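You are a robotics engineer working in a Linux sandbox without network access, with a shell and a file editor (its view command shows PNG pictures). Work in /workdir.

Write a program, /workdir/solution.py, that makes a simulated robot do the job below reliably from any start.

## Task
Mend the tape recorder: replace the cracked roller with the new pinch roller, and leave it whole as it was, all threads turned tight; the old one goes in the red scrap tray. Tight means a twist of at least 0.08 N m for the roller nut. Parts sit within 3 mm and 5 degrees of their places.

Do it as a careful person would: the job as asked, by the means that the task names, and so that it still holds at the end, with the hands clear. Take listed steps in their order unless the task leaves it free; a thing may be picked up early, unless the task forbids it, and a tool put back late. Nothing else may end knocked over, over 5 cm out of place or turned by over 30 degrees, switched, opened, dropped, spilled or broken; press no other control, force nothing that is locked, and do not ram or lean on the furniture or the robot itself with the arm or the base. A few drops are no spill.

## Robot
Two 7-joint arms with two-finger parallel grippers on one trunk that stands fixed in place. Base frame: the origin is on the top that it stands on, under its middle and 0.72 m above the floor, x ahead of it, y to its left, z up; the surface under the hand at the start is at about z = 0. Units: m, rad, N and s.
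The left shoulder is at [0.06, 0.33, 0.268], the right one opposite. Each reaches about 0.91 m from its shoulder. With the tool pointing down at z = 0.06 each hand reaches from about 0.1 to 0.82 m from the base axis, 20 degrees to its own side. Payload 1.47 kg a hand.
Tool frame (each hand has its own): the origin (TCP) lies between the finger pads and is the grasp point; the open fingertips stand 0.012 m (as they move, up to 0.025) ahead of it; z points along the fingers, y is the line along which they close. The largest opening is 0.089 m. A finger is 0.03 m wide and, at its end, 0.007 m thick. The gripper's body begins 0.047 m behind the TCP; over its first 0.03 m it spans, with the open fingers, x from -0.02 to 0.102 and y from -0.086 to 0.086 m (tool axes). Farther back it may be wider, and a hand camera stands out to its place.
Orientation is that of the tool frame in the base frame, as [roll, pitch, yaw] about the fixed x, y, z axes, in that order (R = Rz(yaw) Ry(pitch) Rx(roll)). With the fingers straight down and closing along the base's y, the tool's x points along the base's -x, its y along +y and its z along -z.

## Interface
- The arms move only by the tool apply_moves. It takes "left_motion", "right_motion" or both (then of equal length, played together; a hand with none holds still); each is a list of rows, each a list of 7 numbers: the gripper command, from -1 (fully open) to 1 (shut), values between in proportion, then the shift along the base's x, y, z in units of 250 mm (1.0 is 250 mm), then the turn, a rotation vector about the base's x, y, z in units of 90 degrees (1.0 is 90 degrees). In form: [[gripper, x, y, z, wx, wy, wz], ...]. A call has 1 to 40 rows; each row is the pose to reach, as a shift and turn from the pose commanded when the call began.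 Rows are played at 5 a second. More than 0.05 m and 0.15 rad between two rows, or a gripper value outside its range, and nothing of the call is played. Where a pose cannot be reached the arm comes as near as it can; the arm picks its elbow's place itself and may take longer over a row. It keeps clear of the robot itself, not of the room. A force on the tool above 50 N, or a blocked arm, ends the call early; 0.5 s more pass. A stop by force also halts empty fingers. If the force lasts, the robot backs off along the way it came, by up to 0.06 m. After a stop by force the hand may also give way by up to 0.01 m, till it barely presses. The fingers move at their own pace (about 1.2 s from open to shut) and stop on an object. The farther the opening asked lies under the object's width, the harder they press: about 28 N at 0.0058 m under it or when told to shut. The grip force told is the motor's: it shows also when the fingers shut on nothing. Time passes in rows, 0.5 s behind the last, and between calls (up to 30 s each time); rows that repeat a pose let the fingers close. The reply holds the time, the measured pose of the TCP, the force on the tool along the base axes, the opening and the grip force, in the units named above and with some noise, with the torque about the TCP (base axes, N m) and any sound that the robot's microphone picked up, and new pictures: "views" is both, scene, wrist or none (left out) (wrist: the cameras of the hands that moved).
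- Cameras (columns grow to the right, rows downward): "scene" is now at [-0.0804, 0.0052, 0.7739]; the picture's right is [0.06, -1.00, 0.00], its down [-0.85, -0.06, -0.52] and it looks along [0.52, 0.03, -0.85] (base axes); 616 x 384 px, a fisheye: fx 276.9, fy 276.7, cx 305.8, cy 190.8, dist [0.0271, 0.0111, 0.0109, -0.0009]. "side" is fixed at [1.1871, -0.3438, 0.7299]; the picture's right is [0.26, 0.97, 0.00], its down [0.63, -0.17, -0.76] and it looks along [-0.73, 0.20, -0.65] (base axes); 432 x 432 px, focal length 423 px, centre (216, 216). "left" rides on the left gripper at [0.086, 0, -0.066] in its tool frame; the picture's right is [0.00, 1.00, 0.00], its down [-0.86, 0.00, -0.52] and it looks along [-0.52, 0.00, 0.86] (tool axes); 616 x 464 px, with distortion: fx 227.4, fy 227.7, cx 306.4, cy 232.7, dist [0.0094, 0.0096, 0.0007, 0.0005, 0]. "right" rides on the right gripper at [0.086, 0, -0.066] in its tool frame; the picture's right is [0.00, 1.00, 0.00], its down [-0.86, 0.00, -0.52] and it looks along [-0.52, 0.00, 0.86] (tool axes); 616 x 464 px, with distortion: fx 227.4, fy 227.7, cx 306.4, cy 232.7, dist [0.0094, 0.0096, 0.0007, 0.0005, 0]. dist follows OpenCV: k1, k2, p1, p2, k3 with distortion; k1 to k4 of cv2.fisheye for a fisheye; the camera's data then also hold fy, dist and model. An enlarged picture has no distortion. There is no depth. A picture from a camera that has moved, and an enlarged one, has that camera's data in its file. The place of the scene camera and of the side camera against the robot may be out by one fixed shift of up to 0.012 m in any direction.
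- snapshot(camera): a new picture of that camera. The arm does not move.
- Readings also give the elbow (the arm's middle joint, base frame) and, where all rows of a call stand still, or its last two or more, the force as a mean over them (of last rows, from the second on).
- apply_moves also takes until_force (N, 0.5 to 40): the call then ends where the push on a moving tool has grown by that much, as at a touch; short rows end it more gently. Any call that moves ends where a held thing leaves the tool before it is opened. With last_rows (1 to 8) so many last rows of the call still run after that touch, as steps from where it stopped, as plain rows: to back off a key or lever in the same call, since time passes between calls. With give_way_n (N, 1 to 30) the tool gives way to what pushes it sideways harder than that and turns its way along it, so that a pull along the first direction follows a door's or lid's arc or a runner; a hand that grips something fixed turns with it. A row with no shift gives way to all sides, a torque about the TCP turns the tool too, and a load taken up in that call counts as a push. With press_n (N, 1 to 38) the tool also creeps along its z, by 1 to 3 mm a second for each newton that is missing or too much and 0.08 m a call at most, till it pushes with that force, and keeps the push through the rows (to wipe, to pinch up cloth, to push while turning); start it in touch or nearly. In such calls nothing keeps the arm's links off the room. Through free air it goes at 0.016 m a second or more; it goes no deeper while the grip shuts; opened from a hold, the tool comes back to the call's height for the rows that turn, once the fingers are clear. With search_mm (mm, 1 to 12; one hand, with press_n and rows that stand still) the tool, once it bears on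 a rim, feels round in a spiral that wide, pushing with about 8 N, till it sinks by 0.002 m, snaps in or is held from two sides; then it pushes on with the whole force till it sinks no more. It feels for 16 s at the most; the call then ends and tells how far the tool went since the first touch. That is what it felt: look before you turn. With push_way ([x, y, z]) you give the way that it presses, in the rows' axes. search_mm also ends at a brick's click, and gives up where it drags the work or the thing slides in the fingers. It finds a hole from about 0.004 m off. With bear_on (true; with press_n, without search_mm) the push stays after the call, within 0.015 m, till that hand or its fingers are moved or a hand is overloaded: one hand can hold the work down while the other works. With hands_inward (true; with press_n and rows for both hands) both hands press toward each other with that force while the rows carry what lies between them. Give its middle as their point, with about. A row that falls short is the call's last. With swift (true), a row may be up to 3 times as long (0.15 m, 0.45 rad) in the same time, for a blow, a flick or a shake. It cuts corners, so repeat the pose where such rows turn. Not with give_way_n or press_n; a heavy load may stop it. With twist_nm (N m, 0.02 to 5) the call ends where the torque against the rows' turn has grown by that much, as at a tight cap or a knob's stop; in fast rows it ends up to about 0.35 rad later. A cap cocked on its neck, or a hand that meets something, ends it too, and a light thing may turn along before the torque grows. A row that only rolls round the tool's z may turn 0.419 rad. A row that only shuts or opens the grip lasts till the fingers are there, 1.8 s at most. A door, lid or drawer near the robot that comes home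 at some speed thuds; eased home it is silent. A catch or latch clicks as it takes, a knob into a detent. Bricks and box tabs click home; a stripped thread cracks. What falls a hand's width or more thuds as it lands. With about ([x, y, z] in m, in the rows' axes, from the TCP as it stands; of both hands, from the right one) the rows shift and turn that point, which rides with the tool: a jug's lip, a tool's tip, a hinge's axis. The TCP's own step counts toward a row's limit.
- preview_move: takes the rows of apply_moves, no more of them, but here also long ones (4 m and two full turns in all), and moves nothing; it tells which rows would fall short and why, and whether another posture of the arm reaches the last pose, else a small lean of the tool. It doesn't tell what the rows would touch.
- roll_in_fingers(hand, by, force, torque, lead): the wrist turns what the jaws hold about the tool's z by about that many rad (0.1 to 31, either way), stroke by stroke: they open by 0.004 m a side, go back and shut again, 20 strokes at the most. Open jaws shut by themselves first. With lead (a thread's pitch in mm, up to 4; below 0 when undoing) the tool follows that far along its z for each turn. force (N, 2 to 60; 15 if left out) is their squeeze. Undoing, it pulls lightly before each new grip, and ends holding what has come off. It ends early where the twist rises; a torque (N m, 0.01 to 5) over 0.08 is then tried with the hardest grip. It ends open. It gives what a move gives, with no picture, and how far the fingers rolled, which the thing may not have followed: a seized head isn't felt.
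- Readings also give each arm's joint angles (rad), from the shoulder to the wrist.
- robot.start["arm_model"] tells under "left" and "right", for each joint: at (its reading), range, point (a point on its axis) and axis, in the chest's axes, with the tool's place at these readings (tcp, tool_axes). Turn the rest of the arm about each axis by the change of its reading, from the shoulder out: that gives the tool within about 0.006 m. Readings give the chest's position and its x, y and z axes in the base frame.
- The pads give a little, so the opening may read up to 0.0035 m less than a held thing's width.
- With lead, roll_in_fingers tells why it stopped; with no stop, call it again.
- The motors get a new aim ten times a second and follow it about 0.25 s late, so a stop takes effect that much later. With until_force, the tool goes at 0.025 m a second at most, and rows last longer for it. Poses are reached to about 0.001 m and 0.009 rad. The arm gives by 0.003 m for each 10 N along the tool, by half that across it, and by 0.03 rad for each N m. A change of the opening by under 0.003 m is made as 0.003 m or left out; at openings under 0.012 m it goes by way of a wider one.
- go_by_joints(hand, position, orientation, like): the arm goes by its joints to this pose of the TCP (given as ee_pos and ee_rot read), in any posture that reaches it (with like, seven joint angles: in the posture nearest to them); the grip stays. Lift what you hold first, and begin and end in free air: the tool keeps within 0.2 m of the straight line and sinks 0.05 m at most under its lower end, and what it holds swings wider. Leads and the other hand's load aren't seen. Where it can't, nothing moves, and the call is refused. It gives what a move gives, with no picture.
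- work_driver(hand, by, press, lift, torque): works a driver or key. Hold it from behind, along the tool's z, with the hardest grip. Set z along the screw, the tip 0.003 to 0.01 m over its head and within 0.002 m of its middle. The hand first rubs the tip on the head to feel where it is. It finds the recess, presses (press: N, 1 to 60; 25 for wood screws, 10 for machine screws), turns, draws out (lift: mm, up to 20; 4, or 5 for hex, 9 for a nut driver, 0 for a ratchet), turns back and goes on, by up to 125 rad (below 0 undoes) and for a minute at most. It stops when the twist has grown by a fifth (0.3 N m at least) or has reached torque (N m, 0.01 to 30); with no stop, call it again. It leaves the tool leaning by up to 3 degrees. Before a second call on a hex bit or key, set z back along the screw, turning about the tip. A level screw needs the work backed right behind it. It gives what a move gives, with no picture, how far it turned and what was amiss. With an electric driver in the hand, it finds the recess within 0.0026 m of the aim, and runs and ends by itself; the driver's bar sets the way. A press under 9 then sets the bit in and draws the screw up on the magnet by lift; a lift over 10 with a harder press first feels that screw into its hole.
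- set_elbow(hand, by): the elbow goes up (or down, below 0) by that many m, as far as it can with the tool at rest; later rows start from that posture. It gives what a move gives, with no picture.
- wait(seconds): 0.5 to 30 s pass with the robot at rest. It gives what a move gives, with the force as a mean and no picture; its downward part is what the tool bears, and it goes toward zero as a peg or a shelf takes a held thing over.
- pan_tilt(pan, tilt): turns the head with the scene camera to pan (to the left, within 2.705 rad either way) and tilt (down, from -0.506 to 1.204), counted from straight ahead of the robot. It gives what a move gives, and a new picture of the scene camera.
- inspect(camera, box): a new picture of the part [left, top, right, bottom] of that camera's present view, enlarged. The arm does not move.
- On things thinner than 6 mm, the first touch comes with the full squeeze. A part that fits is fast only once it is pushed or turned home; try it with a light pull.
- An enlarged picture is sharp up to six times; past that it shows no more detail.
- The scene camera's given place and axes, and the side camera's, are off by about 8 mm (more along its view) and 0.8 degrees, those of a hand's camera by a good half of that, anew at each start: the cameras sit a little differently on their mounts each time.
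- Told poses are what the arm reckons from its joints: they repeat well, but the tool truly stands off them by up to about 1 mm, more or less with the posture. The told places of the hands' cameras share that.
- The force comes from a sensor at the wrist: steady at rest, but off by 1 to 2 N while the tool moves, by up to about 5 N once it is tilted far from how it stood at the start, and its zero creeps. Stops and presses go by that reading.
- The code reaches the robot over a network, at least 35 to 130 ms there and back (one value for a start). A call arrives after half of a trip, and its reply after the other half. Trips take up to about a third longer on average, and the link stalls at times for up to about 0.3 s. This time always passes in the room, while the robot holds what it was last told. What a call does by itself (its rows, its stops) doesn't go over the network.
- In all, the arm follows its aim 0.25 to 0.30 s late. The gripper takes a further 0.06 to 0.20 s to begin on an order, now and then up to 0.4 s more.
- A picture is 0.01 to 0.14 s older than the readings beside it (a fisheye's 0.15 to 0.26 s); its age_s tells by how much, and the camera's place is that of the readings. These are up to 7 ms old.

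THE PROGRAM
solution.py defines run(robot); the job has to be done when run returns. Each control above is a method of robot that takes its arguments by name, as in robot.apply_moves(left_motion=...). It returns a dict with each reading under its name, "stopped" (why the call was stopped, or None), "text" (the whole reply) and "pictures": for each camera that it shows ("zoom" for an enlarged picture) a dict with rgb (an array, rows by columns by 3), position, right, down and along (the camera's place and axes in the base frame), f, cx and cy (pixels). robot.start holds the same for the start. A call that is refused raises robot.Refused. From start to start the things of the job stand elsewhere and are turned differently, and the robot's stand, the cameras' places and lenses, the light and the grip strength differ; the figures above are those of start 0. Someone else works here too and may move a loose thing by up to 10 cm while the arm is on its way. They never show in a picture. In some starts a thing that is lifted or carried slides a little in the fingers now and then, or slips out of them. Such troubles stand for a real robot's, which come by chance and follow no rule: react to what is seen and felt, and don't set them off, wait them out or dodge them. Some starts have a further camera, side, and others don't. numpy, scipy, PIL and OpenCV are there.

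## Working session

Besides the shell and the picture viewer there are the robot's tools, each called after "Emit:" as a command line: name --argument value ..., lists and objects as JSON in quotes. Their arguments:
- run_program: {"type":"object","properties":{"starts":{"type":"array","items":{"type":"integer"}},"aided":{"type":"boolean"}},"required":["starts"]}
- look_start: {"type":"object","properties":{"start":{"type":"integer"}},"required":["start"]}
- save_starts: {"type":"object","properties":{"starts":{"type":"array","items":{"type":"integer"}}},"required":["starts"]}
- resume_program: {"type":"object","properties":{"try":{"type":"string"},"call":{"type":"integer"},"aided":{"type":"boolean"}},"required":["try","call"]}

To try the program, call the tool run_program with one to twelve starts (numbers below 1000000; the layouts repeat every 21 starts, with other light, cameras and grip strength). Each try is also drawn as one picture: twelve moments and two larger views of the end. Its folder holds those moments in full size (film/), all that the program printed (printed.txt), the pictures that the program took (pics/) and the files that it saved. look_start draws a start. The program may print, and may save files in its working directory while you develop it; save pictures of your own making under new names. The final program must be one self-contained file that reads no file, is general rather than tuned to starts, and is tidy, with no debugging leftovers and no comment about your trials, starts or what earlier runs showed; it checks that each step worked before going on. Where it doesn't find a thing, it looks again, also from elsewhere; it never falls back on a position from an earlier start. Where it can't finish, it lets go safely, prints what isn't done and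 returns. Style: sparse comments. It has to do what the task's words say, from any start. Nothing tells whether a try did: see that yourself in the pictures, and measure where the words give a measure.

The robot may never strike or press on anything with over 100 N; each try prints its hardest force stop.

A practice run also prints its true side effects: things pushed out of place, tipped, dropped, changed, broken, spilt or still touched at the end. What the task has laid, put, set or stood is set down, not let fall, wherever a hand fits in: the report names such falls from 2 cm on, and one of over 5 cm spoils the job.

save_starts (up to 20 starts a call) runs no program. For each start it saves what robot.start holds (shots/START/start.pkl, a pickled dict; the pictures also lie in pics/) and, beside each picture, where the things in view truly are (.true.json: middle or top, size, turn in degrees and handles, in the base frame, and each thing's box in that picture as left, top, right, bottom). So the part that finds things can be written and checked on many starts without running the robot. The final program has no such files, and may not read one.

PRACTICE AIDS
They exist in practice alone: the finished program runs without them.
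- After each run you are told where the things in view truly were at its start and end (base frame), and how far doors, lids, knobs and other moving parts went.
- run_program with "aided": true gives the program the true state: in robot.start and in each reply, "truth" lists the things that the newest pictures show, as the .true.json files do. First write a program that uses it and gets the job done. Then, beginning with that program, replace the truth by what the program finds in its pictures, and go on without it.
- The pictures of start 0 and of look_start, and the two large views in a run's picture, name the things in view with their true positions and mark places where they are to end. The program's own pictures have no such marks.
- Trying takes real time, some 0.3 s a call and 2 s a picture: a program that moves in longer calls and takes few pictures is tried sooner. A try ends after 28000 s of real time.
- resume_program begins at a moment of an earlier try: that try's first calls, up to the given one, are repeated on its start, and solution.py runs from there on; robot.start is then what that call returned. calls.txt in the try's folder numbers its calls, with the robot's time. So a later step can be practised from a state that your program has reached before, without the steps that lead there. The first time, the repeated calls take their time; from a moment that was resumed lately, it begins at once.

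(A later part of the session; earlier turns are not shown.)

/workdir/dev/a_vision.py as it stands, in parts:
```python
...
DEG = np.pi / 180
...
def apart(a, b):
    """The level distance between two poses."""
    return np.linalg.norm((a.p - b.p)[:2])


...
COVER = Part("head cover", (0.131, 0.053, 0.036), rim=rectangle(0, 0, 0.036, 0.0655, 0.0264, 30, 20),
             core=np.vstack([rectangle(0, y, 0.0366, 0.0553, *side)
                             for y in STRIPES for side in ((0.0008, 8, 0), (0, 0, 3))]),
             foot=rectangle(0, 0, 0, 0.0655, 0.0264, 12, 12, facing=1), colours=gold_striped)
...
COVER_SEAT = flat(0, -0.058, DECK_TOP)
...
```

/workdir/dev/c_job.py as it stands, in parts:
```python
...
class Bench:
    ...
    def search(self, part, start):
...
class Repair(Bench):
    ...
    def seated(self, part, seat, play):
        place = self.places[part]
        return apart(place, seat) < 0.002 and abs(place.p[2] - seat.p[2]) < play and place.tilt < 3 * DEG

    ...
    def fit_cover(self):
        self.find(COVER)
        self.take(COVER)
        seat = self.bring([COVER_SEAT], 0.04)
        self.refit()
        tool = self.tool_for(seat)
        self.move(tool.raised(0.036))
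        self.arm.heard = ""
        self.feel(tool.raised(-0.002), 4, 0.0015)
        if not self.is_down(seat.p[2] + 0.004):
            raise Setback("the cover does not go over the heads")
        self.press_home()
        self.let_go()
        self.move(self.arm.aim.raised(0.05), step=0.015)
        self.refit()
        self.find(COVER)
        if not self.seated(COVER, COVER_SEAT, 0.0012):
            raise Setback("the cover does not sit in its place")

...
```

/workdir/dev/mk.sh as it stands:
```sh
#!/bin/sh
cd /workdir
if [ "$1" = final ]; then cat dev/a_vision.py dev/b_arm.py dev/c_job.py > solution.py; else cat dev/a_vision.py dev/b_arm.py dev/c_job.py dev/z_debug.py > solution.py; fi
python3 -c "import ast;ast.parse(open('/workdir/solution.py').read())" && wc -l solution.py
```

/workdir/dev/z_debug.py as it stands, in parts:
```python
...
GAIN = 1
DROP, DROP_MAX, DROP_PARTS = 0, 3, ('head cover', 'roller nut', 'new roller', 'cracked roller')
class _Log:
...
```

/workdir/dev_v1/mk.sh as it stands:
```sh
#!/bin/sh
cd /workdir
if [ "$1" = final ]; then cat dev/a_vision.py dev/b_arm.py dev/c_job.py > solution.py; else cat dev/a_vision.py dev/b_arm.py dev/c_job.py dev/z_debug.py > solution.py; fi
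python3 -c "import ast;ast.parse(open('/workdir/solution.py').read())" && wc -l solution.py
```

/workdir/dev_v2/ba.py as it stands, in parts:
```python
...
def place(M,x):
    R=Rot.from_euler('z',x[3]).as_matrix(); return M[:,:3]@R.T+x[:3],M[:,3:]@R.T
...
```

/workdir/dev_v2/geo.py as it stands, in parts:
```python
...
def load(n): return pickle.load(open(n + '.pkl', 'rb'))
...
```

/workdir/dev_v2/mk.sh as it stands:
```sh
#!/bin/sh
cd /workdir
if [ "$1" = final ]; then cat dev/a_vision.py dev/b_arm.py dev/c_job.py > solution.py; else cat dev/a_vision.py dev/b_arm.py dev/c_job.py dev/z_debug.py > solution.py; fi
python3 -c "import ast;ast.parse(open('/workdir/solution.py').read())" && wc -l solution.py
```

```bash
cd /workdir; for d in runs/032_*; do echo "$d $(grep -B1 -A0 -E 'done: screw' $d/printed.txt | head -1 | cut -c1-40) maxMz=$(awk '/done: fit the new/{f=1} /done: screw/{f=0} f' $d/printed.txt | grep -o 'Mz=[-0-9.]*' | cut -d= -f2 | sort -g | tail -1)"; done; ls runs/032_start209 runs/032_start209/pics | head -80
```

```text
runs/032_start209    #161 t=573.7 appl 4  p=[ 36.9 -61.6 1 maxMz=0.22
runs/032_start300    #155 t=573.0 appl 4  p=[ 36.  -62.2 1 maxMz=0.21
runs/032_start301    #147 t=562.1 appl 4  p=[ 37.3 -61.5 1 maxMz=0.24
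runs/032_start302    #151 t=552.6 appl 4  p=[ 36.  -61.1 1 maxMz=0.21
runs/032_start303    #142 t=554.0 appl 4  p=[ 36.6 -62.2 1 maxMz=0.22
runs/032_start304    #138 t=534.4 appl 4  p=[ 36.3 -61.8 1 maxMz=0.23
runs/032_start305    #165 t=570.3 appl 4  p=[ 36.5 -61.1 1 maxMz=0.18
runs/032_start306    #168 t=551.0 appl 4  p=[ 36.6 -61.7 1 maxMz=0.23
runs/032_start307    #138 t=530.0 appl 4  p=[ 35.2 -62.5 1 maxMz=0.29
runs/032_start326    #144 t=554.1 appl 4  p=[ 36.4 -61.3 1 maxMz=0.21
runs/032_start345    #143 t=544.0 appl 4  p=[ 37.1 -62.6 1 maxMz=0.22
runs/032_start373    #150 t=565.4 appl 4  p=[ 36.6 -61.7 1 maxMz=0.19
runs/032_start209:
calls.txt
film
film.png
pics
printed.txt
solution.py

runs/032_start209/pics:
000_left.json
000_left.png
000_right.json
000_right.png
000_scene.json
000_scene.png
000_side.json
000_side.png
007_scene.json
007_scene.png
010_left.json
010_left.png
013_left.json
013_left.png
015_left.json
015_left.png
018_left.json
018_left.png
020_left.json
020_left.png
023_left.json
023_left.png
024_left.json
024_left.png
026_left.json
026_left.png
028_left.json
028_left.png
029_left.json
029_left.png
031_left.json
031_left.png
032_left.json
032_left.png
035_left.json
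035_left.png
036_left.json
036_left.png
040_left.json
040_left.png
042_left.json
042_left.png
043_left.json
043_left.png
044_left.json
044_left.png
045_left.json
045_left.png
048_left.json
048_left.png
049_left.json
049_left.png
059_left.json
059_left.png
066_left.json
066_left.png
068_left.json
068_left.png
069_left.json
069_left.png
072_left.json
072_left.png
073_zoom.json
073_zoom.png
076_zoom.json
076_zoom.png
081_zoom.json
081_zoom.png
085_zoom.json
085_zoom.png
089_zoom.json
```

```bash
cd /workdir; cp -r dev dev_v3; python3 - <<'E'
import re
p='dev/c_job.py'; s=open(p).read()
s=s.replace("return apart(place, seat) < 0.002 and abs(place.p[2] - seat.p[2]) < play and place.tilt < 3 * DEG","return apart(place, seat) < 0.001 + play and abs(place.p[2] - seat.p[2]) < play and place.tilt < 3 * DEG")
s=s.replace("self.seated(COVER, COVER_SEAT, 0.0012)","self.seated(COVER, COVER_SEAT, 0.004)")
open(p,'w').write(s)
p='dev/z_debug.py'; s=open(p).read()
s=s.replace("DROP, DROP_MAX, DROP_PARTS = 0, 3,","DROP, DROP_MAX, DROP_PARTS = 0.5, 1,")
open(p,'w').write(s)
E
dev/mk.sh
```

```text
1261 solution.py
```

Emit:
run_program --starts '[200,201,202,203,204,205,206,207,208,210,211,212]' --aided true

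```text
start 200: the program ran to its end; ended at 2109 s after 1537 calls; force stops 0; side effects: none; picture: runs/033_start200/film.png
truly, at the start (base frame, m): tape recorder middle [0.379, 0.05, 0.061], turned 47.0 degrees; pinch roller middle [0.277, -0.149, 0.014], turned 47.0 degrees; head cover middle [0.422, 0.011, 0.101], turned 47.0 degrees; red scrap tray inside top [0.574, 0.203, 0.012], turned 47.0 degrees; repair board middle [0.379, 0.05, 0.004], turned 47.0 degrees; red scrap tray middle [0.574, 0.203, 0.019], turned 47.0 degrees
truly, at the end (base frame, m): tape recorder middle [0.379, 0.05, 0.061], turned 47.0 degrees; pinch roller middle [0.449, 0.035, 0.095], turned 132.0 degrees; roller nut middle [0.449, 0.034, 0.108], turned -110.0 degrees; head cover middle [0.489, 0.316, 0.026], turned 140.0 degrees; cracked roller middle [0.576, 0.201, 0.018], turned 34.0 degrees; red scrap tray inside top [0.574, 0.203, 0.012], turned 47.0 degrees

start 201: the program ran to its end; ended at 628 s after 199 calls; force stops 0; side effects: none; picture: runs/033_start201/film.png
truly, at the start (base frame, m): tape recorder middle [0.553, -0.116, 0.061], turned 130.0 degrees; pinch roller middle [0.738, -0.241, 0.014], turned 130.0 degrees; head cover middle [0.597, -0.078, 0.101], turned 130.0 degrees; red scrap tray inside top [0.424, 0.097, 0.012], turned 130.0 degrees; red scrap tray middle [0.424, 0.097, 0.019], turned 130.0 degrees; repair board middle [0.553, -0.116, 0.004], turned 130.0 degrees; recorder leaflet middle [0.355, -0.505, 0.107], turned 120.0 degrees
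truly, at the end (base frame, m): tape recorder middle [0.553, -0.116, 0.061], turned 130.0 degrees; pinch roller middle [0.577, -0.048, 0.095], turned -171.0 degrees; roller nut middle [0.577, -0.048, 0.108], turned 10.0 degrees; head cover middle [0.597, -0.078, 0.101], turned 131.0 degrees; cracked roller middle [0.427, 0.098, 0.018], turned 31.0 degrees; red scrap tray inside top [0.425, 0.097, 0.012], turned 130.0 degrees; recorder leaflet middle [0.355, -0.505, 0.107], turned 120.0 degrees
truly, parts that move: white carton left bottom flap turns from 90 (shut) to 0 (open) degrees: 0 at the start, 0 to 0 on the way, 0 at the end; white carton back bottom flap turns from 90 (shut) to 0 (open) degrees: 0 at the start, 0 to 0 on the way, 0 at the end; white carton front bottom flap turns from 90 (shut) to 0 (open) degrees: 0 at the start, 0 to 0 on the way, 0 at the end

start 202: the program ran to its end; ended at 265 s after 202 calls; force stops 0; side effects: none; picture: runs/033_start202/film.png
truly, at the start (base frame, m): tape recorder middle [0.507, 0.002, 0.061], turned 170.0 degrees; pinch roller middle [0.729, 0.025, 0.014], turned 170.0 degrees; head cover middle [0.517, 0.059, 0.101], turned 170.0 degrees; red scrap tray inside top [0.272, 0.083, 0.012], turned 170.0 degrees; red scrap tray middle [0.272, 0.083, 0.019], turned 170.0 degrees; repair board middle [0.507, 0.002, 0.004], turned 170.0 degrees
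truly, at the end (base frame, m): tape recorder middle [0.507, 0.002, 0.061], turned 170.0 degrees; pinch roller middle [0.729, 0.025, 0.014], turned 170.0 degrees; head cover middle [0.474, 0.037, 0.116], turned 157.0 degrees; red scrap tray inside top [0.272, 0.083, 0.012], turned 170.0 degrees

start 203: the program ran to its end; ended at 976 s after 819 calls; force stops 0; side effects: none; picture: runs/033_start203/film.png
truly, at the start (base frame, m): tape recorder middle [0.513, -0.018, 0.061], turned -172.0 degrees; pinch roller middle [0.717, 0.072, 0.014], turned -172.0 degrees; head cover middle [0.504, 0.04, 0.101], turned -172.0 degrees; red scrap tray inside top [0.264, -0.013, 0.012], turned -172.0 degrees; red scrap tray middle [0.264, -0.013, 0.019], turned -172.0 degrees; repair board middle [0.513, -0.018, 0.004], turned -172.0 degrees
truly, at the end (base frame, m): tape recorder middle [0.513, -0.018, 0.061], turned -172.0 degrees; pinch roller middle [0.717, 0.072, 0.014], turned -172.0 degrees; roller nut middle [0.468, 0.038, 0.108], turned -172.0 degrees; head cover middle [0.249, -0.138, 0.026], turned 37.0 degrees; cracked roller middle [0.468, 0.038, 0.095], turned -172.0 degrees; red scrap tray inside top [0.264, -0.012, 0.012], turned -171.0 degrees

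start 204: the program ran to its end; ended at 751 s after 285 calls; force stops 0; side effects: none; picture: runs/033_start204/film.png
truly, at the start (base frame, m): tape recorder middle [0.444, 0.104, 0.061], turned -174.0 degrees; pinch roller middle [0.652, 0.185, 0.014], turned -174.0 degrees; head cover middle [0.438, 0.162, 0.101], turned -174.0 degrees; red scrap tray inside top [0.196, 0.119, 0.012], turned -174.0 degrees; repair board middle [0.444, 0.104, 0.004], turned -174.0 degrees; recorder leaflet middle [0.653, -0.265, 0.107], turned -173.0 degrees
truly, at the end (base frame, m): tape recorder middle [0.444, 0.104, 0.061], turned -174.0 degrees; pinch roller middle [0.402, 0.162, 0.095], turned 44.0 degrees; roller nut middle [0.402, 0.162, 0.108], turned 149.0 degrees; head cover middle [0.438, 0.162, 0.101], turned -175.0 degrees; cracked roller middle [0.198, 0.119, 0.018], turned 115.0 degrees; red scrap tray inside top [0.196, 0.118, 0.012], turned -174.0 degrees

start 205: the program ran to its end; ended at 663 s after 219 calls; force stops 0; side effects: none; picture: runs/033_start205/film.png
truly, at the start (base frame, m): tape recorder middle [0.442, 0.135, 0.061], turned -178.0 degrees; pinch roller middle [0.654, 0.204, 0.014], turned -178.0 degrees; head cover middle [0.44, 0.193, 0.101], turned -178.0 degrees; red scrap tray inside top [0.196, 0.165, 0.012], turned -178.0 degrees; repair board middle [0.442, 0.135, 0.004], turned -178.0 degrees; red scrap tray middle [0.196, 0.165, 0.019], turned -178.0 degrees; recorder leaflet middle [0.699, -0.23, 0.107], turned -155.0 degrees
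truly, at the end (base frame, m): tape recorder middle [0.442, 0.135, 0.061], turned -178.0 degrees; pinch roller middle [0.404, 0.196, 0.095], turned 117.0 degrees; roller nut middle [0.404, 0.196, 0.108], turned 3.0 degrees; head cover middle [0.44, 0.193, 0.101], turned -178.0 degrees; cracked roller middle [0.198, 0.163, 0.018], turned 167.0 degrees; red scrap tray inside top [0.196, 0.165, 0.012], turned -178.0 degrees
truly, parts that move: white carton left wall turns from 90 (shut) to 0 (open) degrees: 2 at the start, 2 to 2 on the way, 2 at the end; white carton left bottom flap turns from 90 (shut) to 0 (open) degrees: 0 at the start, 0 to 0 on the way, 0 at the end; white carton front bottom flap turns from 90 (shut) to 0 (open) degrees: 0 at the start, 0 to 0 on the way, 0 at the end; white carton back wall turns from 90 (shut) to 0 (open) degrees: 178 at the start, 178 to 178 on the way, 178 at the end; white carton back bottom flap turns from 90 (shut) to 0 (open) degrees: 0 at the start, 0 to 0 on the way, 0 at the end

start 206: the program ran to its end; ended at 1462 s after 919 calls; force stops 0; side effects: none; picture: runs/033_start206/film.png
truly, at the start (base frame, m): tape recorder middle [0.492, 0.084, 0.061], turned 165.0 degrees; pinch roller middle [0.715, 0.085, 0.014], turned 165.0 degrees; head cover middle [0.507, 0.14, 0.101], turned 165.0 degrees; red scrap tray inside top [0.266, 0.187, 0.012], turned 165.0 degrees; red scrap tray middle [0.266, 0.187, 0.019], turned 165.0 degrees; repair board middle [0.492, 0.084, 0.004], turned 165.0 degrees
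truly, at the end (base frame, m): tape recorder middle [0.492, 0.084, 0.061], turned 165.0 degrees; pinch roller middle [0.474, 0.154, 0.095], turned -113.0 degrees; roller nut middle [0.474, 0.154, 0.108], turned 178.0 degrees; head cover middle [0.259, 0.06, 0.074], turned -28.0 degrees; cracked roller middle [0.268, 0.187, 0.018], turned 150.0 degrees; red scrap tray inside top [0.266, 0.187, 0.012], turned 165.0 degrees; red scrap tray middle [0.266, 0.187, 0.019], turned 165.0 degrees

start 207: the program ran to its end; ended at 720 s after 218 calls; force stops 0; side effects: none; picture: runs/033_start207/film.png
truly, at the start (base frame, m): tape recorder middle [0.408, -0.149, 0.061], turned 140.0 degrees; pinch roller middle [0.611, -0.242, 0.014], turned 140.0 degrees; head cover middle [0.446, -0.104, 0.101], turned 140.0 degrees; red scrap tray inside top [0.248, 0.041, 0.012], turned 140.0 degrees; recorder leaflet middle [0.295, -0.461, 0.107], turned 119.0 degrees; repair board middle [0.408, -0.149, 0.004], turned 140.0 degrees; red scrap tray middle [0.248, 0.041, 0.019], turned 140.0 degrees
truly, at the end (base frame, m): tape recorder middle [0.409, -0.148, 0.061], turned 140.0 degrees; pinch roller middle [0.421, -0.078, 0.095], turned -161.0 degrees; roller nut middle [0.422, -0.078, 0.108], turned 58.0 degrees; head cover middle [0.446, -0.104, 0.101], turned 140.0 degrees; cracked roller middle [0.248, 0.039, 0.018], turned 159.0 degrees; red scrap tray inside top [0.248, 0.041, 0.012], turned 140.0 degrees; recorder leaflet middle [0.295, -0.461, 0.107], turned 119.0 degrees
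truly, parts that move: white carton left wall turns from 90 (shut) to 0 (open) degrees: 2 at the start, 2 to 2 on the way, 2 at the end; white carton left bottom flap turns from 90 (shut) to 0 (open) degrees: 0 at the start, 0 to 0 on the way, 0 at the end

start 208: the program ran to its end; ended at 598 s after 184 calls; force stops 0; side effects: none; picture: runs/033_start208/film.png
truly, at the start (base frame, m): tape recorder middle [0.485, 0.128, 0.061], turned 176.0 degrees; pinch roller middle [0.704, 0.171, 0.014], turned 176.0 degrees; head cover middle [0.489, 0.186, 0.101], turned 176.0 degrees; red scrap tray inside top [0.244, 0.188, 0.012], turned 176.0 degrees; repair board middle [0.485, 0.129, 0.004], turned 176.0 degrees; red scrap tray middle [0.244, 0.188, 0.019], turned 176.0 degrees; recorder leaflet middle [0.694, -0.26, 0.107], turned 160.0 degrees
truly, at the end (base frame, m): tape recorder middle [0.485, 0.128, 0.061], turned 175.0 degrees; pinch roller middle [0.454, 0.193, 0.095], turned 111.0 degrees; roller nut middle [0.454, 0.193, 0.108], turned 1.0 degrees; head cover middle [0.489, 0.186, 0.101], turned 176.0 degrees; cracked roller middle [0.246, 0.187, 0.018], turned 92.0 degrees; red scrap tray inside top [0.244, 0.187, 0.012], turned 175.0 degrees; red scrap tray middle [0.244, 0.187, 0.019], turned 175.0 degrees

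start 210: the program ran to its end; ended at 980 s after 896 calls; force stops 0; side effects: none; picture: runs/033_start210/film.png
truly, at the start (base frame, m): tape recorder middle [0.513, -0.146, 0.061], turned 140.0 degrees; pinch roller middle [0.716, -0.238, 0.014], turned 140.0 degrees; head cover middle [0.55, -0.102, 0.101], turned 140.0 degrees; red scrap tray inside top [0.35, 0.042, 0.012], turned 140.0 degrees; red scrap tray middle [0.35, 0.042, 0.019], turned 140.0 degrees; repair board middle [0.513, -0.146, 0.004], turned 140.0 degrees; recorder leaflet middle [0.391, -0.496, 0.107], turned 134.0 degrees
truly, at the end (base frame, m): tape recorder middle [0.513, -0.146, 0.061], turned 140.0 degrees; pinch roller middle [0.716, -0.238, 0.014], turned 140.0 degrees; roller nut middle [0.525, -0.076, 0.108], turned 140.0 degrees; head cover middle [0.304, -0.064, 0.037], turned -148.0 degrees; cracked roller middle [0.525, -0.076, 0.095], turned 140.0 degrees; red scrap tray inside top [0.35, 0.042, 0.012], turned 140.0 degrees; recorder leaflet middle [0.391, -0.496, 0.107], turned 134.0 degrees
truly, parts that move: white carton back bottom flap turns from 90 (shut) to 0 (open) degrees: 0 at the start, 0 to 0 on the way, 0 at the end; white carton front bottom flap turns from 90 (shut) to 0 (open) degrees: 0 at the start, 0 to 0 on the way, 0 at the end; white carton left bottom flap turns from 90 (shut) to 0 (open) degrees: 0 at the start, 0 to 0 on the way, 0 at the end

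start 211: the program ran to its end; ended at 97 s after 53 calls; force stops 0; side effects: none; picture: runs/033_start211/film.png
truly, at the start (base frame, m): tape recorder middle [0.466, 0.133, 0.061], turned 174.0 degrees; pinch roller middle [0.686, 0.172, 0.014], turned 174.0 degrees; head cover middle [0.472, 0.191, 0.101], turned 174.0 degrees; red scrap tray inside top [0.226, 0.197, 0.012], turned 174.0 degrees; repair board middle [0.466, 0.133, 0.004], turned 174.0 degrees; recorder leaflet middle [0.579, -0.248, 0.107], turned 163.0 degrees; red scrap tray middle [0.226, 0.197, 0.019], turned 174.0 degrees
truly, at the end (base frame, m): tape recorder middle [0.466, 0.133, 0.061], turned 174.0 degrees; pinch roller middle [0.686, 0.172, 0.014], turned 174.0 degrees; roller nut middle [0.436, 0.198, 0.108], turned 174.0 degrees; head cover middle [0.26, 0.103, 0.063], turned -165.0 degrees; red scrap tray inside top [0.226, 0.197, 0.012], turned 174.0 degrees; recorder leaflet middle [0.579, -0.248, 0.107], turned 163.0 degrees; red scrap tray middle [0.226, 0.197, 0.019], turned 174.0 degrees

start 212: the program ran to its end; ended at 971 s after 819 calls; force stops 0; side effects: none; picture: runs/033_start212/film.png
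truly, at the start (base frame, m): tape recorder middle [0.514, 0.065, 0.061], turned -176.0 degrees; pinch roller middle [0.725, 0.14, 0.014], turned -176.0 degrees; head cover middle [0.511, 0.123, 0.101], turned -176.0 degrees; red scrap tray inside top [0.267, 0.088, 0.012], turned -176.0 degrees; red scrap tray middle [0.267, 0.088, 0.019], turned -176.0 degrees; recorder leaflet middle [0.658, -0.232, 0.107], turned 180.0 degrees; repair board middle [0.514, 0.065, 0.004], turned -176.0 degrees
truly, at the end (base frame, m): tape recorder middle [0.514, 0.065, 0.061], turned -176.0 degrees; pinch roller middle [0.725, 0.14, 0.014], turned -176.0 degrees; head cover middle [0.332, -0.064, 0.035], turned 100.0 degrees; red scrap tray inside top [0.267, 0.088, 0.012], turned -176.0 degrees
```

```bash
cd /workdir; for d in runs/033_*; do echo "== $d $(grep -c '^done' $d/printed.txt) done"; grep -n -E "DROP|setback|Traceback|Error" $d/printed.txt | cut -c1-200 | awk -F: '{k=$2$3; if(k!=p) print; p=k}'; done
```

```text
== runs/033_start200 6 done
33:DROP head cover row 14 of 20 [([0.27, 0.099, 0.026], 180, 140.0)]
37:setback: the head cover slipped out of the fingers
257:setback: the head cover was not found
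675:DROP new roller row 7 of 13 [([-0.085, -0.062, 0.089], 0, 85.0)]
679:setback: the new roller slipped out of the fingers
987:setback: the head cover was not found
== runs/033_start201 7 done
84:DROP cracked roller row 0 of 8 [([0.059, -0.039, 0.092], 180, -24.0)]
88:setback: the cracked roller slipped out of the fingers
== runs/033_start202 1 done
32:DROP head cover row 2 of 9 [([0.038, -0.029, 0.116], 76, 157.0)]
36:setback: the head cover slipped out of the fingers
48:setback: the hand cannot get at the head cover or its place
== runs/033_start203 1 done
33:DROP head cover row 5 of 9 [([0.278, 0.082, 0.026], 180, 37.0)]
37:setback: the head cover slipped out of the fingers
254:setback: the head cover was not found
== runs/033_start204 7 done
81:DROP cracked roller row 5 of 8 [([0.217, -0.044, 0.018], 0, -161.0)]
85:setback: the cracked roller slipped out of the fingers
130:DROP new roller row 7 of 12 [([-0.066, -0.061, 0.091], 9, 151.0)]
134:setback: the new roller slipped out of the fingers
173:DROP roller nut row 1 of 4 [([0.076, -0.05, 0.089], 0, -141.0)]
177:setback: the roller nut slipped out of the fingers
250:DROP head cover row 5 of 11 [([0.183, -0.02, 0.078], 33, -152.0)]
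254:setback: the head cover slipped out of the fingers
== runs/033_start205 7 done
33:DROP head cover row 1 of 4 [([0.245, 0.075, 0.026], 0, -178.0)]
37:setback: the head cover slipped out of the fingers
102:DROP cracked roller row 0 of 8 [([0.036, -0.063, 0.095], 0, 179.0)]
106:setback: the cracked roller slipped out of the fingers
179:setback: the roller nut slipped out of the fingers
== runs/033_start206 6 done
175:DROP head cover row 5 of 11 [([0.219, 0.085, 0.075], 90, -28.0)]
179:setback: the head cover slipped out of the fingers
391:setback: the head cover was not found
== runs/033_start207 7 done
35:DROP head cover row 10 of 20 [([0.123, 0.001, 0.106], 12, -164.0)]
39:setback: the head cover slipped out of the fingers
81:setback: the roller nut slipped out of the fingers
97:DROP roller nut row 5 of 19 [([0.096, -0.049, 0.089], 180, 54.0)]
101:setback: the roller nut slipped out of the fingers
153:DROP new roller row 0 of 11 [([-0.214, -0.056, 0.014], 0, 140.0)]
157:setback: the new roller slipped out of the fingers
== runs/033_start208 7 done
80:DROP cracked roller row 3 of 8 [([0.134, -0.053, 0.089], 0, -164.0)]
84:setback: the cracked roller slipped out of the fingers
== runs/033_start210 1 done
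33:DROP head cover row 12 of 20 [([0.212, 0.07, 0.037], 170, -148.0)]
37:setback: the head cover slipped out of the fingers
257:setback: the head cover was not found
== runs/033_start211 1 done
32:DROP head cover row 6 of 9 [([0.201, 0.049, 0.063], 39, -165.0)]
36:setback: the head cover slipped out of the fingers
56:setback: the hand cannot get at the head cover or its place
== runs/033_start212 1 done
34:DROP head cover row 5 of 9 [([0.191, 0.116, 0.035], 90, 100.0)]
38:setback: the head cover slipped out of the fingers
257:setback: the head cover was not found
```

```bash
cd /workdir; grep -l "slipped out" runs/02[2-9]_*/printed.txt runs/032_*/printed.txt | xargs grep -L DROP; echo; sed -n 103,116p runs/032_start300/printed.txt | cut -c1-210; echo; sed -n 170,184p runs/033_start205/printed.txt | cut -c1-210; echo; sed -n 72,86p runs/033_start207/printed.txt | cut -c1-210
```

```text
runs/024_start102/printed.txt
runs/032_start300/printed.txt

  #88 confirm new roller guess [-214.9  -60.5    9. ] -> [-215.4  -60.4    9.1] tilt 0.2 yaw -168.7 [98, 98, 98]  ['T[-217.1  -61.6   14.1] 0']
   #89 t=325.7 appl 2  p=[-215.   -60.6   73.1] F=[-0.1, 0.1, -0.2] Mz=-0.01 gap=0.0411 j7=0.145 el=0.43 
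   #90 t=328.4 appl 10 {'until_force': 5} p=[-215.4  -60.4   36.4] F=[-0.1, 0.0, 0.0] Mz=0.0 gap=0.0411 j7=0.141 el=0.42 
   #91 t=330.2 appl 3  p=[-215.6  -60.5   36.7] F=[0.1, 0.4, 0.3] Mz=0.0 gap=0.0281 j7=0.141 el=0.42 
   #92 t=332.9 appl 10  p=[-215.3  -60.4   72.7] F=[-0.2, 0.3, -0.5] Mz=0.0 gap=0.0281 j7=0.14 el=0.43 
  plan new roller p=[ 35.9 -61.8 116.6] yaw_r=105 wrist=-57 tilt=0 crowd=0.05 extra=0.0 cpu=0.1
   #93 t=336.1 appl 13  p=[ 36.4 -61.8 163.1] F=[-0.1, 0.3, -0.4] Mz=-0.01 gap=0.0 j7=-1.044 el=0.56 ['stopped in row 13 (left hand): the held thing left the tool; the commanded pose is now the measured one']
   #94 t=337.4 appl 3  p=[ 36.3 -61.7 163. ] F=[0.0, 0.2, -0.1] Mz=-0.01 gap=0.0 j7=-1.042 el=0.56 
   #95 t=339.2 appl 3  p=[ 36.3 -61.7 163. ] F=[0.0, 0.3, -0.2] Mz=-0.01 gap=0.0407 j7=-1.042 el=0.56 
setback: the new roller slipped out of the fingers
   #96 t=340.7 appl 3  p=[ 36.3 -61.7 163. ] F=[-0.1, 0.1, -0.2] Mz=-0.01 gap=0.0466 j7=-1.042 el=0.56 
   #97 t=341.8 appl 2  p=[ 36.3 -61.7 163. ] F=[0.0, 0.2, -0.2] Mz=-0.01 gap=0.0466 j7=-1.042 el=0.56 
  #98 confirm new roller guess [ 36.5 -61.9 135.4] -> None ['(16)', '(21)', '(16)']  ['T[ 15.3 -60.8  94.1] 7']
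   #99 t=344.6 appl 10  p=[ 36.5 -62.2 209.8] F=[-0.4, 0.1, -0.4] Mz=0.01 gap=0.0466 j7=-0.023 el=0.56 

  #146 confirm roller nut guess [105.3 -39.4  82.7] -> [105.1 -39.8  82.7] tilt 0.5 yaw 177.7 [92, 92, 92]  ['T[104.4 -39.4  89. ] 0']
   #147 t=415.2 appl 2  p=[105.4 -39.9 146.4] F=[-0.5, 0.2, 0.3] Mz=0.01 gap=0.0343 j7=-0.871 el=0.56 
   #148 t=417.6 appl 9 {'until_force': 5} p=[104.7 -39.5 110.8] F=[-0.4, 0.5, -0.1] Mz=0.0 gap=0.0343 j7=-0.862 el=0.56 
   #149 t=419.5 appl 3  p=[104.7 -39.6 111.1] F=[-0.4, 0.5, 0.4] Mz=0.01 gap=0.0211 j7=-0.873 el=0.56 
   #150 t=422.1 appl 10  p=[105.  -40.  147.4] F=[-0.3, 0.3, 0.1] Mz=0.0 gap=0.0211 j7=-0.88 el=0.56 
  plan roller nut p=[ 35.6 -61.9 135.4] yaw_r=113 wrist=-49 tilt=0 crowd=0.05 extra=0.0 cpu=0.1
   #151 t=423.8 appl 4  p=[ 35.  -62.3 163. ] F=[-0.6, 0.1, 0.5] Mz=0.01 gap=0.0 j7=-0.817 el=0.56 ['stopped in row 4 (left hand): the held thing left the tool; the commanded pose is now the measured one']
   #152 t=425.1 appl 3  p=[ 35.2 -62.3 163. ] F=[-0.3, 0.1, 0.4] Mz=0.0 gap=0.0 j7=-0.817 el=0.56 
   #153 t=426.9 appl 3  p=[ 35.2 -62.3 163. ] F=[-0.4, 0.1, 0.5] Mz=0.0 gap=0.0347 j7=-0.817 el=0.56 
setback: the roller nut slipped out of the fingers
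   #154 t=428.4 appl 3  p=[ 35.2 -62.3 162.9] F=[-0.5, 0.2, 0.3] Mz=0.0 gap=0.041 j7=-0.817 el=0.56 
   #155 t=429.5 appl 2  p=[ 35.2 -62.3 162.9] F=[-0.4, 0.2, 0.3] Mz=0.0 gap=0.041 j7=-0.817 el=0.56 
  #156 confirm roller nut guess [ 35.6 -62.4 134.6] -> None ['(21)', '(21)', '(21)']  ['T[ 35.4 -62.6 113. ] 0']
   #157 t=432.0 appl 8  p=[ 35.5 -62.3 210.5] F=[0.0, 0.2, 0.1] Mz=0.01 gap=0.041 j7=-0.026 el=0.56 
    sweep [(0.39, [-0.015, -0.249, 0.008]), (0.38, [-0.11, -0.245, 0.008]), (0.32, [0.042, -0.249, 0.008])]

  #60 confirm roller nut guess [ 35.9 -60.6 101.5] -> [ 35.5 -62.  104. ] tilt 0.5 yaw -139.8 ['(22)', 93, 93]  ['T[ 36.2 -61.1 110. ] 0']
   #61 t=180.0 appl 2  p=[ 35.4 -62.2 132. ] F=[-0.2, 0.2, 0.2] Mz=-0.01 gap=0.0324 j7=-2.628 el=0.56 
   #62 t=242.3 roll  {'by': -31, 'lead': -0.8, 'force': 30} p=[ 36.6 -61.1 133.1] F=[-0.1, 0.3, 0.1] Mz=-0.01 gap=0.0324 j7=-2.623 el=0.56 ['fingers rolled: -12.566', 'strokes: 5']
  #63 confirm roller nut guess [ 35.5 -62.  104. ] -> [ 35.5 -62.4 105.7] tilt 0.5 yaw -139.8 [90, 90, 90]  ['T[ 36.2 -61.1 111. ] 0']
   #64 t=243.7 appl 2  p=[ 35.3 -62.6 133. ] F=[-0.1, 0.4, 0.1] Mz=0.0 gap=0.0324 j7=-2.623 el=0.56 
   #65 t=301.8 roll  {'by': -31, 'lead': -0.8, 'force': 30} p=[ 36.2 -61.2 140.7] F=[-0.1, 0.1, -0.1] Mz=-0.01 gap=0.0211 j7=-2.606 el=0.56 ['fingers rolled: -12.566', 'strokes: 5', 'stopped: it has come off it
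  #66 confirm roller nut guess [ 35.9 -61.6 112.9] -> [ 35.6 -62.3 111.7] tilt 0.5 yaw 7.6 [87, 87, 87] grip [-1.   0.3 29. ] [-0.1 -0.1  0. ] ['T[ 36.2 -61.1 118. ] 0']
   #67 t=303.9 appl 13 {'until_force': 8} p=[ 35.8 -61.6 145.9] F=[0.0, 0.0, 0.1] Mz=-0.02 gap=0.0 j7=-2.609 el=0.56 ['stopped in row 7 (right hand): the held thing left the tool; the commanded pose is now the 
   #68 t=305.8 appl 3  p=[ 35.8 -61.6 146. ] F=[0.0, 0.0, 0.0] Mz=-0.02 gap=0.0348 j7=-2.609 el=0.56 
setback: the roller nut slipped out of the fingers
   #69 t=307.2 appl 3  p=[ 35.8 -61.6 145.9] F=[0.1, 0.0, 0.1] Mz=-0.02 gap=0.0408 j7=-2.609 el=0.56 
   #70 t=308.3 appl 2  p=[ 35.8 -61.7 163.3] F=[0.1, 0.4, 0.3] Mz=-0.02 gap=0.0408 j7=-2.62 el=0.56 
   #71 t=313.1 appl 20  p=[ 36.1 -61.6 180. ] F=[0.1, 0.1, 0.2] Mz=-0.01 gap=0.0408 j7=-0.009 el=0.56 
   #72 t=314.0 appl 1  p=[ 36.3 -61.6 179.9] F=[0.1, 0.1, 0.2] Mz=-0.01 gap=0.0408 j7=-0.009 el=0.56 
  #73 track [ 409.1 -148.4    0.1] 139.85 [0.85, 0.86]
```

View /workdir/runs/033_start211/film.png

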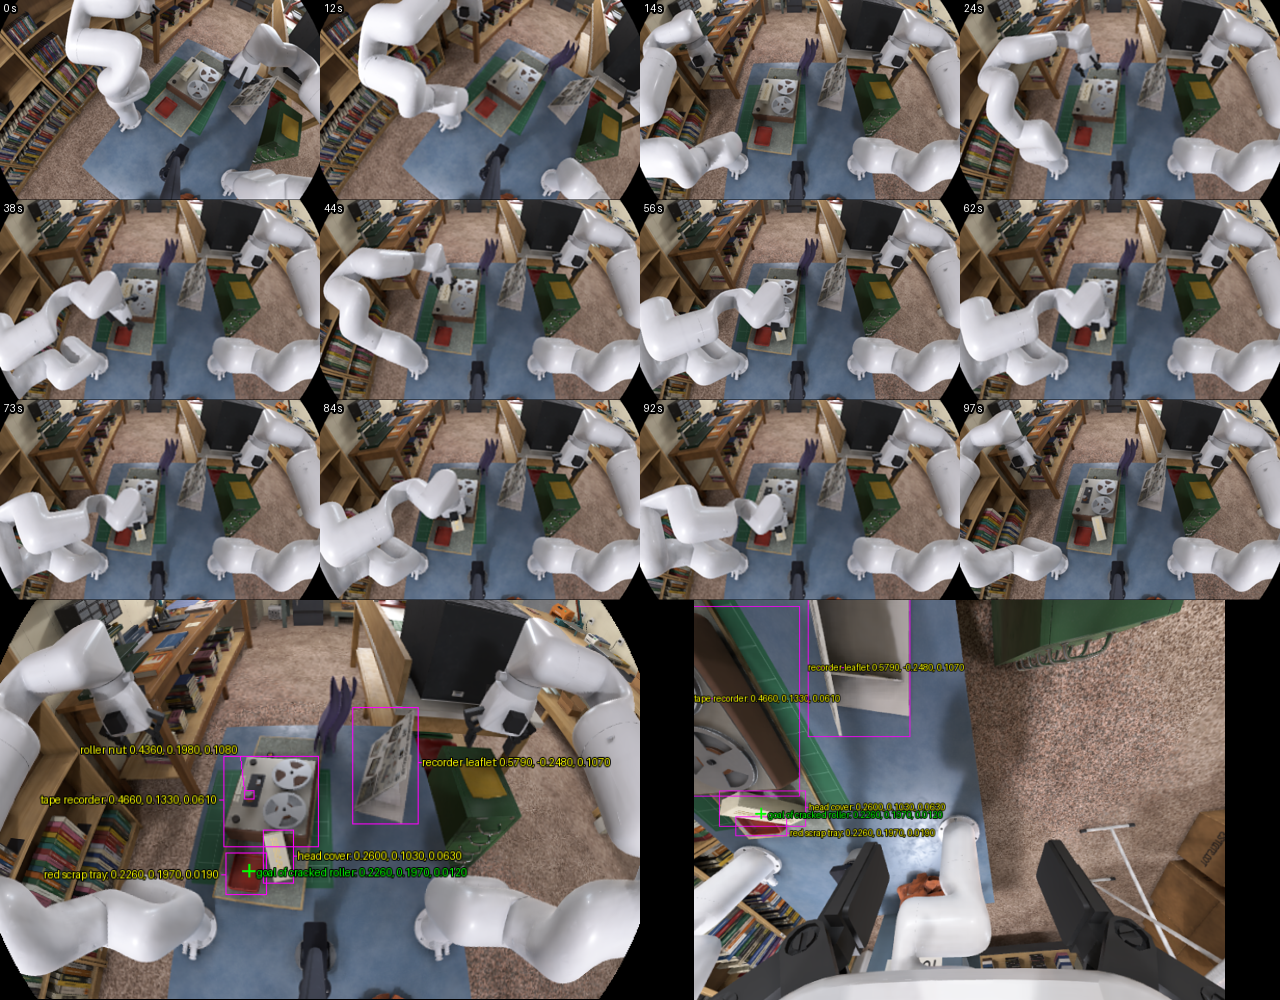

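```bash
cd /workdir; for d in runs/02[2-4]_* runs/032_* runs/033_*; do grep -E "confirm.* grip " $d/printed.txt | python3 -c "
import sys,re
out=[]
for l in sys.stdin:
    m=re.search(r'grip \[(.*?)\] \[(.*?)\]',l); g=[float(x) for x in m[1].split()]; t=[float(x) for x in m[2].split()]
    n=re.search(r'confirm (.*?) guess',l)[1]
    if g[2]>(41 if 'cover' in l else 30.5) or abs(t[1])>5: out.append(f'{n.split()[0]}:{g[2]:.0f}/{t[1]:.0f}')
if out: print('$d'[5:], *out)
"; done; grep -B6 -A8 "slipped out" runs/024_start102/printed.txt | cut -c1-200
```

```text
022_start13 new:30/-14 new:29/-14 roller:34/-0 roller:33/-0
022_start18 head:41/-2 roller:34/-0 roller:33/-0
022_start3 new:29/-7 new:29/-7
022_start9 new:29/-14 new:29/-14
023_start14 new:29/-7 new:29/-7
023_start16 head:45/0
023_start17 new:28/-7 new:28/-7
023_start2 new:29/-7 new:29/-7
023_start20 new:28/7 new:28/7
023_start4 head:46/-0 new:28/-7 new:28/-7
024_start101 new:30/-7 new:30/-7
024_start107 new:29/-7 new:29/-7
024_start108 new:29/-7 new:29/-7
024_start109 new:29/-7 new:29/-7
024_start110 head:43/-0
024_start111 roller:31/-1
032_start209 head:42/0
032_start300 new:29/-7 new:29/-7 new:29/-7
032_start301 new:29/7 new:29/7 new:30/7 head:44/-0
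032_start303 new:30/-7 new:29/-7
032_start306 head:44/-1
032_start307 head:42/-0 new:31/-14 new:31/-14 new:31/-14 head:53/-1
032_start345 new:30/-7 new:30/-7 new:29/-7
033_start201 head:44/-0 cracked:31/14
033_start204 head:44/-0 cracked:31/-7 new:30/-7 new:30/-7 head:45/13
033_start206 new:30/-7 new:30/-7
   #91 t=330.7 appl 3  p=[-215.3  -60.1   36.5] F=[0.1, -0.4, -0.1] Mz=0.0 gap=0.0279 j7=0.482 el=0.49 
   #92 t=333.5 appl 11  p=[-215.2  -60.2   72.5] F=[0.3, -0.3, -0.7] Mz=-0.01 gap=0.0279 j7=0.473 el=0.50 
  plan new roller p=[ 35.9 -62.1 116.8] yaw_r=-105 wrist=-3 tilt=0 crowd=0.04 extra=None cpu=0.0
   #93 t=335.4 appl 11  p=[-125.   -60.8  163.9] F=[-0.1, -0.1, -0.3] Mz=0.0 gap=0.0 j7=0.288 el=0.55 ['heard: thud', 'stopped in row 6 (right hand): the held thing left the tool; the commanded pose i
   #94 t=336.6 appl 3  p=[-125.   -60.8  163.8] F=[0.1, -0.1, -0.3] Mz=0.0 gap=0.0 j7=0.288 el=0.55 
   #95 t=338.6 appl 3  p=[-125.   -60.8  163.8] F=[0.1, -0.2, -0.4] Mz=0.0 gap=0.0407 j7=0.288 el=0.55 
setback: the new roller slipped out of the fingers
   #96 t=340.3 appl 3  p=[-125.1  -60.7  163.7] F=[0.0, -0.2, -0.4] Mz=0.0 gap=0.0469 j7=0.288 el=0.55 
   #97 t=341.3 appl 2  p=[-125.1  -60.7  163.7] F=[0.1, -0.2, -0.4] Mz=0.0 gap=0.0469 j7=0.288 el=0.55 
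  #98 confirm new roller guess [-124.9  -60.8  136. ] -> None ['0.78', 25, 1, 9, '1.00', 6, 9, 6]  ['T[-205.4  -61.3   14.3] 0']
   #99 t=343.1 appl 5  p=[-124.8  -60.9  210.7] F=[0.1, -0.2, -0.4] Mz=0.0 gap=0.0469 j7=-0.005 el=0.55 
    sweep [(0.82, [-0.206, -0.063, 0.008]), (0.23, [-0.188, -0.066, 0.008]), (0.21, [-0.307, 0.1, 0.008])]
    sweep [(0.35, [-0.117, -0.089, 0.085]), (0.32, [-0.071, 0.047, 0.085])]
    sweep [(0.36, [0.072, -0.092, 0.102]), (0.35, [-0.062, -0.108, 0.102])]
  #101 confirm new roller guess [-205.8  -63.     8.3] -> [-205.6  -62.1    8.5] tilt 0.2 yaw -139.5 ['1.00', 96, 100, 98, '1.00', 95, 100, 97, -0.0]  ['T[-205.4  -61.3   14.3] 0']
--
   #127 t=387.1 appl 3  p=[105. -41. 111.] F=[0.1, -0.2, -0.2] Mz=0.0 gap=0.022 j7=-0.176 el=0.56 
   #128 t=389.9 appl 11  p=[104.8 -40.4 147.8] F=[-0.1, -0.3, -0.7] Mz=-0.01 gap=0.022 j7=-0.206 el=0.56 
  plan roller nut p=[ 35.5 -62.5 134.9] yaw_r=-97 wrist=10 tilt=0 crowd=0.08 extra=None cpu=0.1
   #129 t=391.4 appl 4  p=[ 35.2 -62.3 163.1] F=[0.0, -0.1, -0.4] Mz=-0.01 gap=0.0 j7=-0.136 el=0.56 ['stopped in row 4 (right hand): the held thing left the tool; the commanded pose is now the measur
   #130 t=392.6 appl 3  p=[ 35.4 -62.2 163. ] F=[0.1, -0.3, -0.4] Mz=-0.01 gap=0.0 j7=-0.136 el=0.56 
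   #131 t=394.9 appl 3  p=[ 35.4 -62.2 163. ] F=[0.0, -0.2, -0.4] Mz=-0.01 gap=0.0348 j7=-0.136 el=0.56 
setback: the roller nut slipped out of the fingers
   #132 t=396.3 appl 3  p=[ 35.4 -62.2 163. ] F=[0.0, -0.1, -0.4] Mz=-0.01 gap=0.0407 j7=-0.136 el=0.56 
   #133 t=397.4 appl 2  p=[ 35.4 -62.2 163. ] F=[0.0, -0.1, -0.3] Mz=-0.01 gap=0.0407 j7=-0.136 el=0.56 
  #134 confirm roller nut guess [ 35.8 -61.6 135. ] -> None ['1.00', 31, 10, 23, '1.00', 21, 21, 20]  ['T[  2.5 -69.5  92.3] 180']
   #135 t=399.2 appl 4  p=[ 35.4 -62.  210.3] F=[0.1, -0.4, -0.5] Mz=-0.01 gap=0.0407 j7=-0.024 el=0.56 
    sweep [(0.29, [0.208, -0.071, 0.008]), (0.28, [0.282, -0.161, 0.008]), (0.24, [0.263, -0.14, 0.008])]
    sweep [(0.95, [0.003, -0.07, 0.085]), (0.61, [-0.108, -0.089, 0.085])]
    sweep [(0.93, [0.005, -0.076, 0.102]), (0.58, [-0.097, -0.095, 0.102])]
  #137 confirm roller nut guess [  3.  -69.7  85. ] -> [  3.  -69.2  85.8] tilt 0.8 yaw -139.5 ['1.00', 87, 100, 87, '1.00', 82, 100, 86]  ['T[  2.5 -69.5  92.3] 180']
```

```bash
cd /workdir; sed -i 's/^DROP, DROP_MAX, DROP_PARTS = 0.5, 1,/DROP, DROP_MAX, DROP_PARTS = 0, 1,/' dev/z_debug.py; dev/mk.sh final; cat > dev/t11.py <<'E'
import sys, pickle, glob, json
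sys.path.insert(0,'/workdir')
import numpy as np
from solution import *
lay={}
for f in sorted(glob.glob('/workdir/shots/*/start.pkl')):
    n=int(f.split('/')[-2])
    for j in glob.glob(f'/workdir/shots/{n}/**/*.true.json',recursive=True):
        t=json.load(open(j)); t=t['things'] if isinstance(t,dict) else t
        for x in t:
            if x['name']=='tape recorder': lay.setdefault(n%21,set()).add((round(x['centre'][0],3),round(x['centre'][1],3),x['yaw']))
for k in sorted(lay): print(k, lay[k])
E
python3 dev/t11.py
```

```text
1168 solution.py
0 {(0.513, -0.146, 140.0)}
1 {(0.466, 0.133, 174.0)}
2 {(0.514, 0.065, -176.0)}
3 {(0.476, 0.01, 168.0)}
4 {(0.517, 0.001, -174.0)}
5 {(0.432, -0.169, 151.0)}
6 {(0.451, 0.066, 169.0)}
7 {(0.412, -0.008, 168.0)}
8 {(0.413, -0.157, 141.0)}
9 {(0.506, 0.084, 156.0), (0.506, 0.083, 156.0)}
10 {(0.465, 0.051, -178.0)}
11 {(0.379, 0.05, 47.0)}
12 {(0.553, -0.116, 130.0)}
13 {(0.507, 0.002, 170.0)}
14 {(0.513, -0.018, -172.0)}
15 {(0.444, 0.104, -174.0)}
16 {(0.442, 0.135, -178.0)}
17 {(0.492, 0.084, 165.0)}
18 {(0.408, -0.148, 140.0), (0.408, -0.149, 140.0)}
19 {(0.485, 0.128, 175.0), (0.485, 0.128, 176.0)}
20 {(0.471, 0.08, 171.0), (0.471, 0.081, 171.0)}
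```

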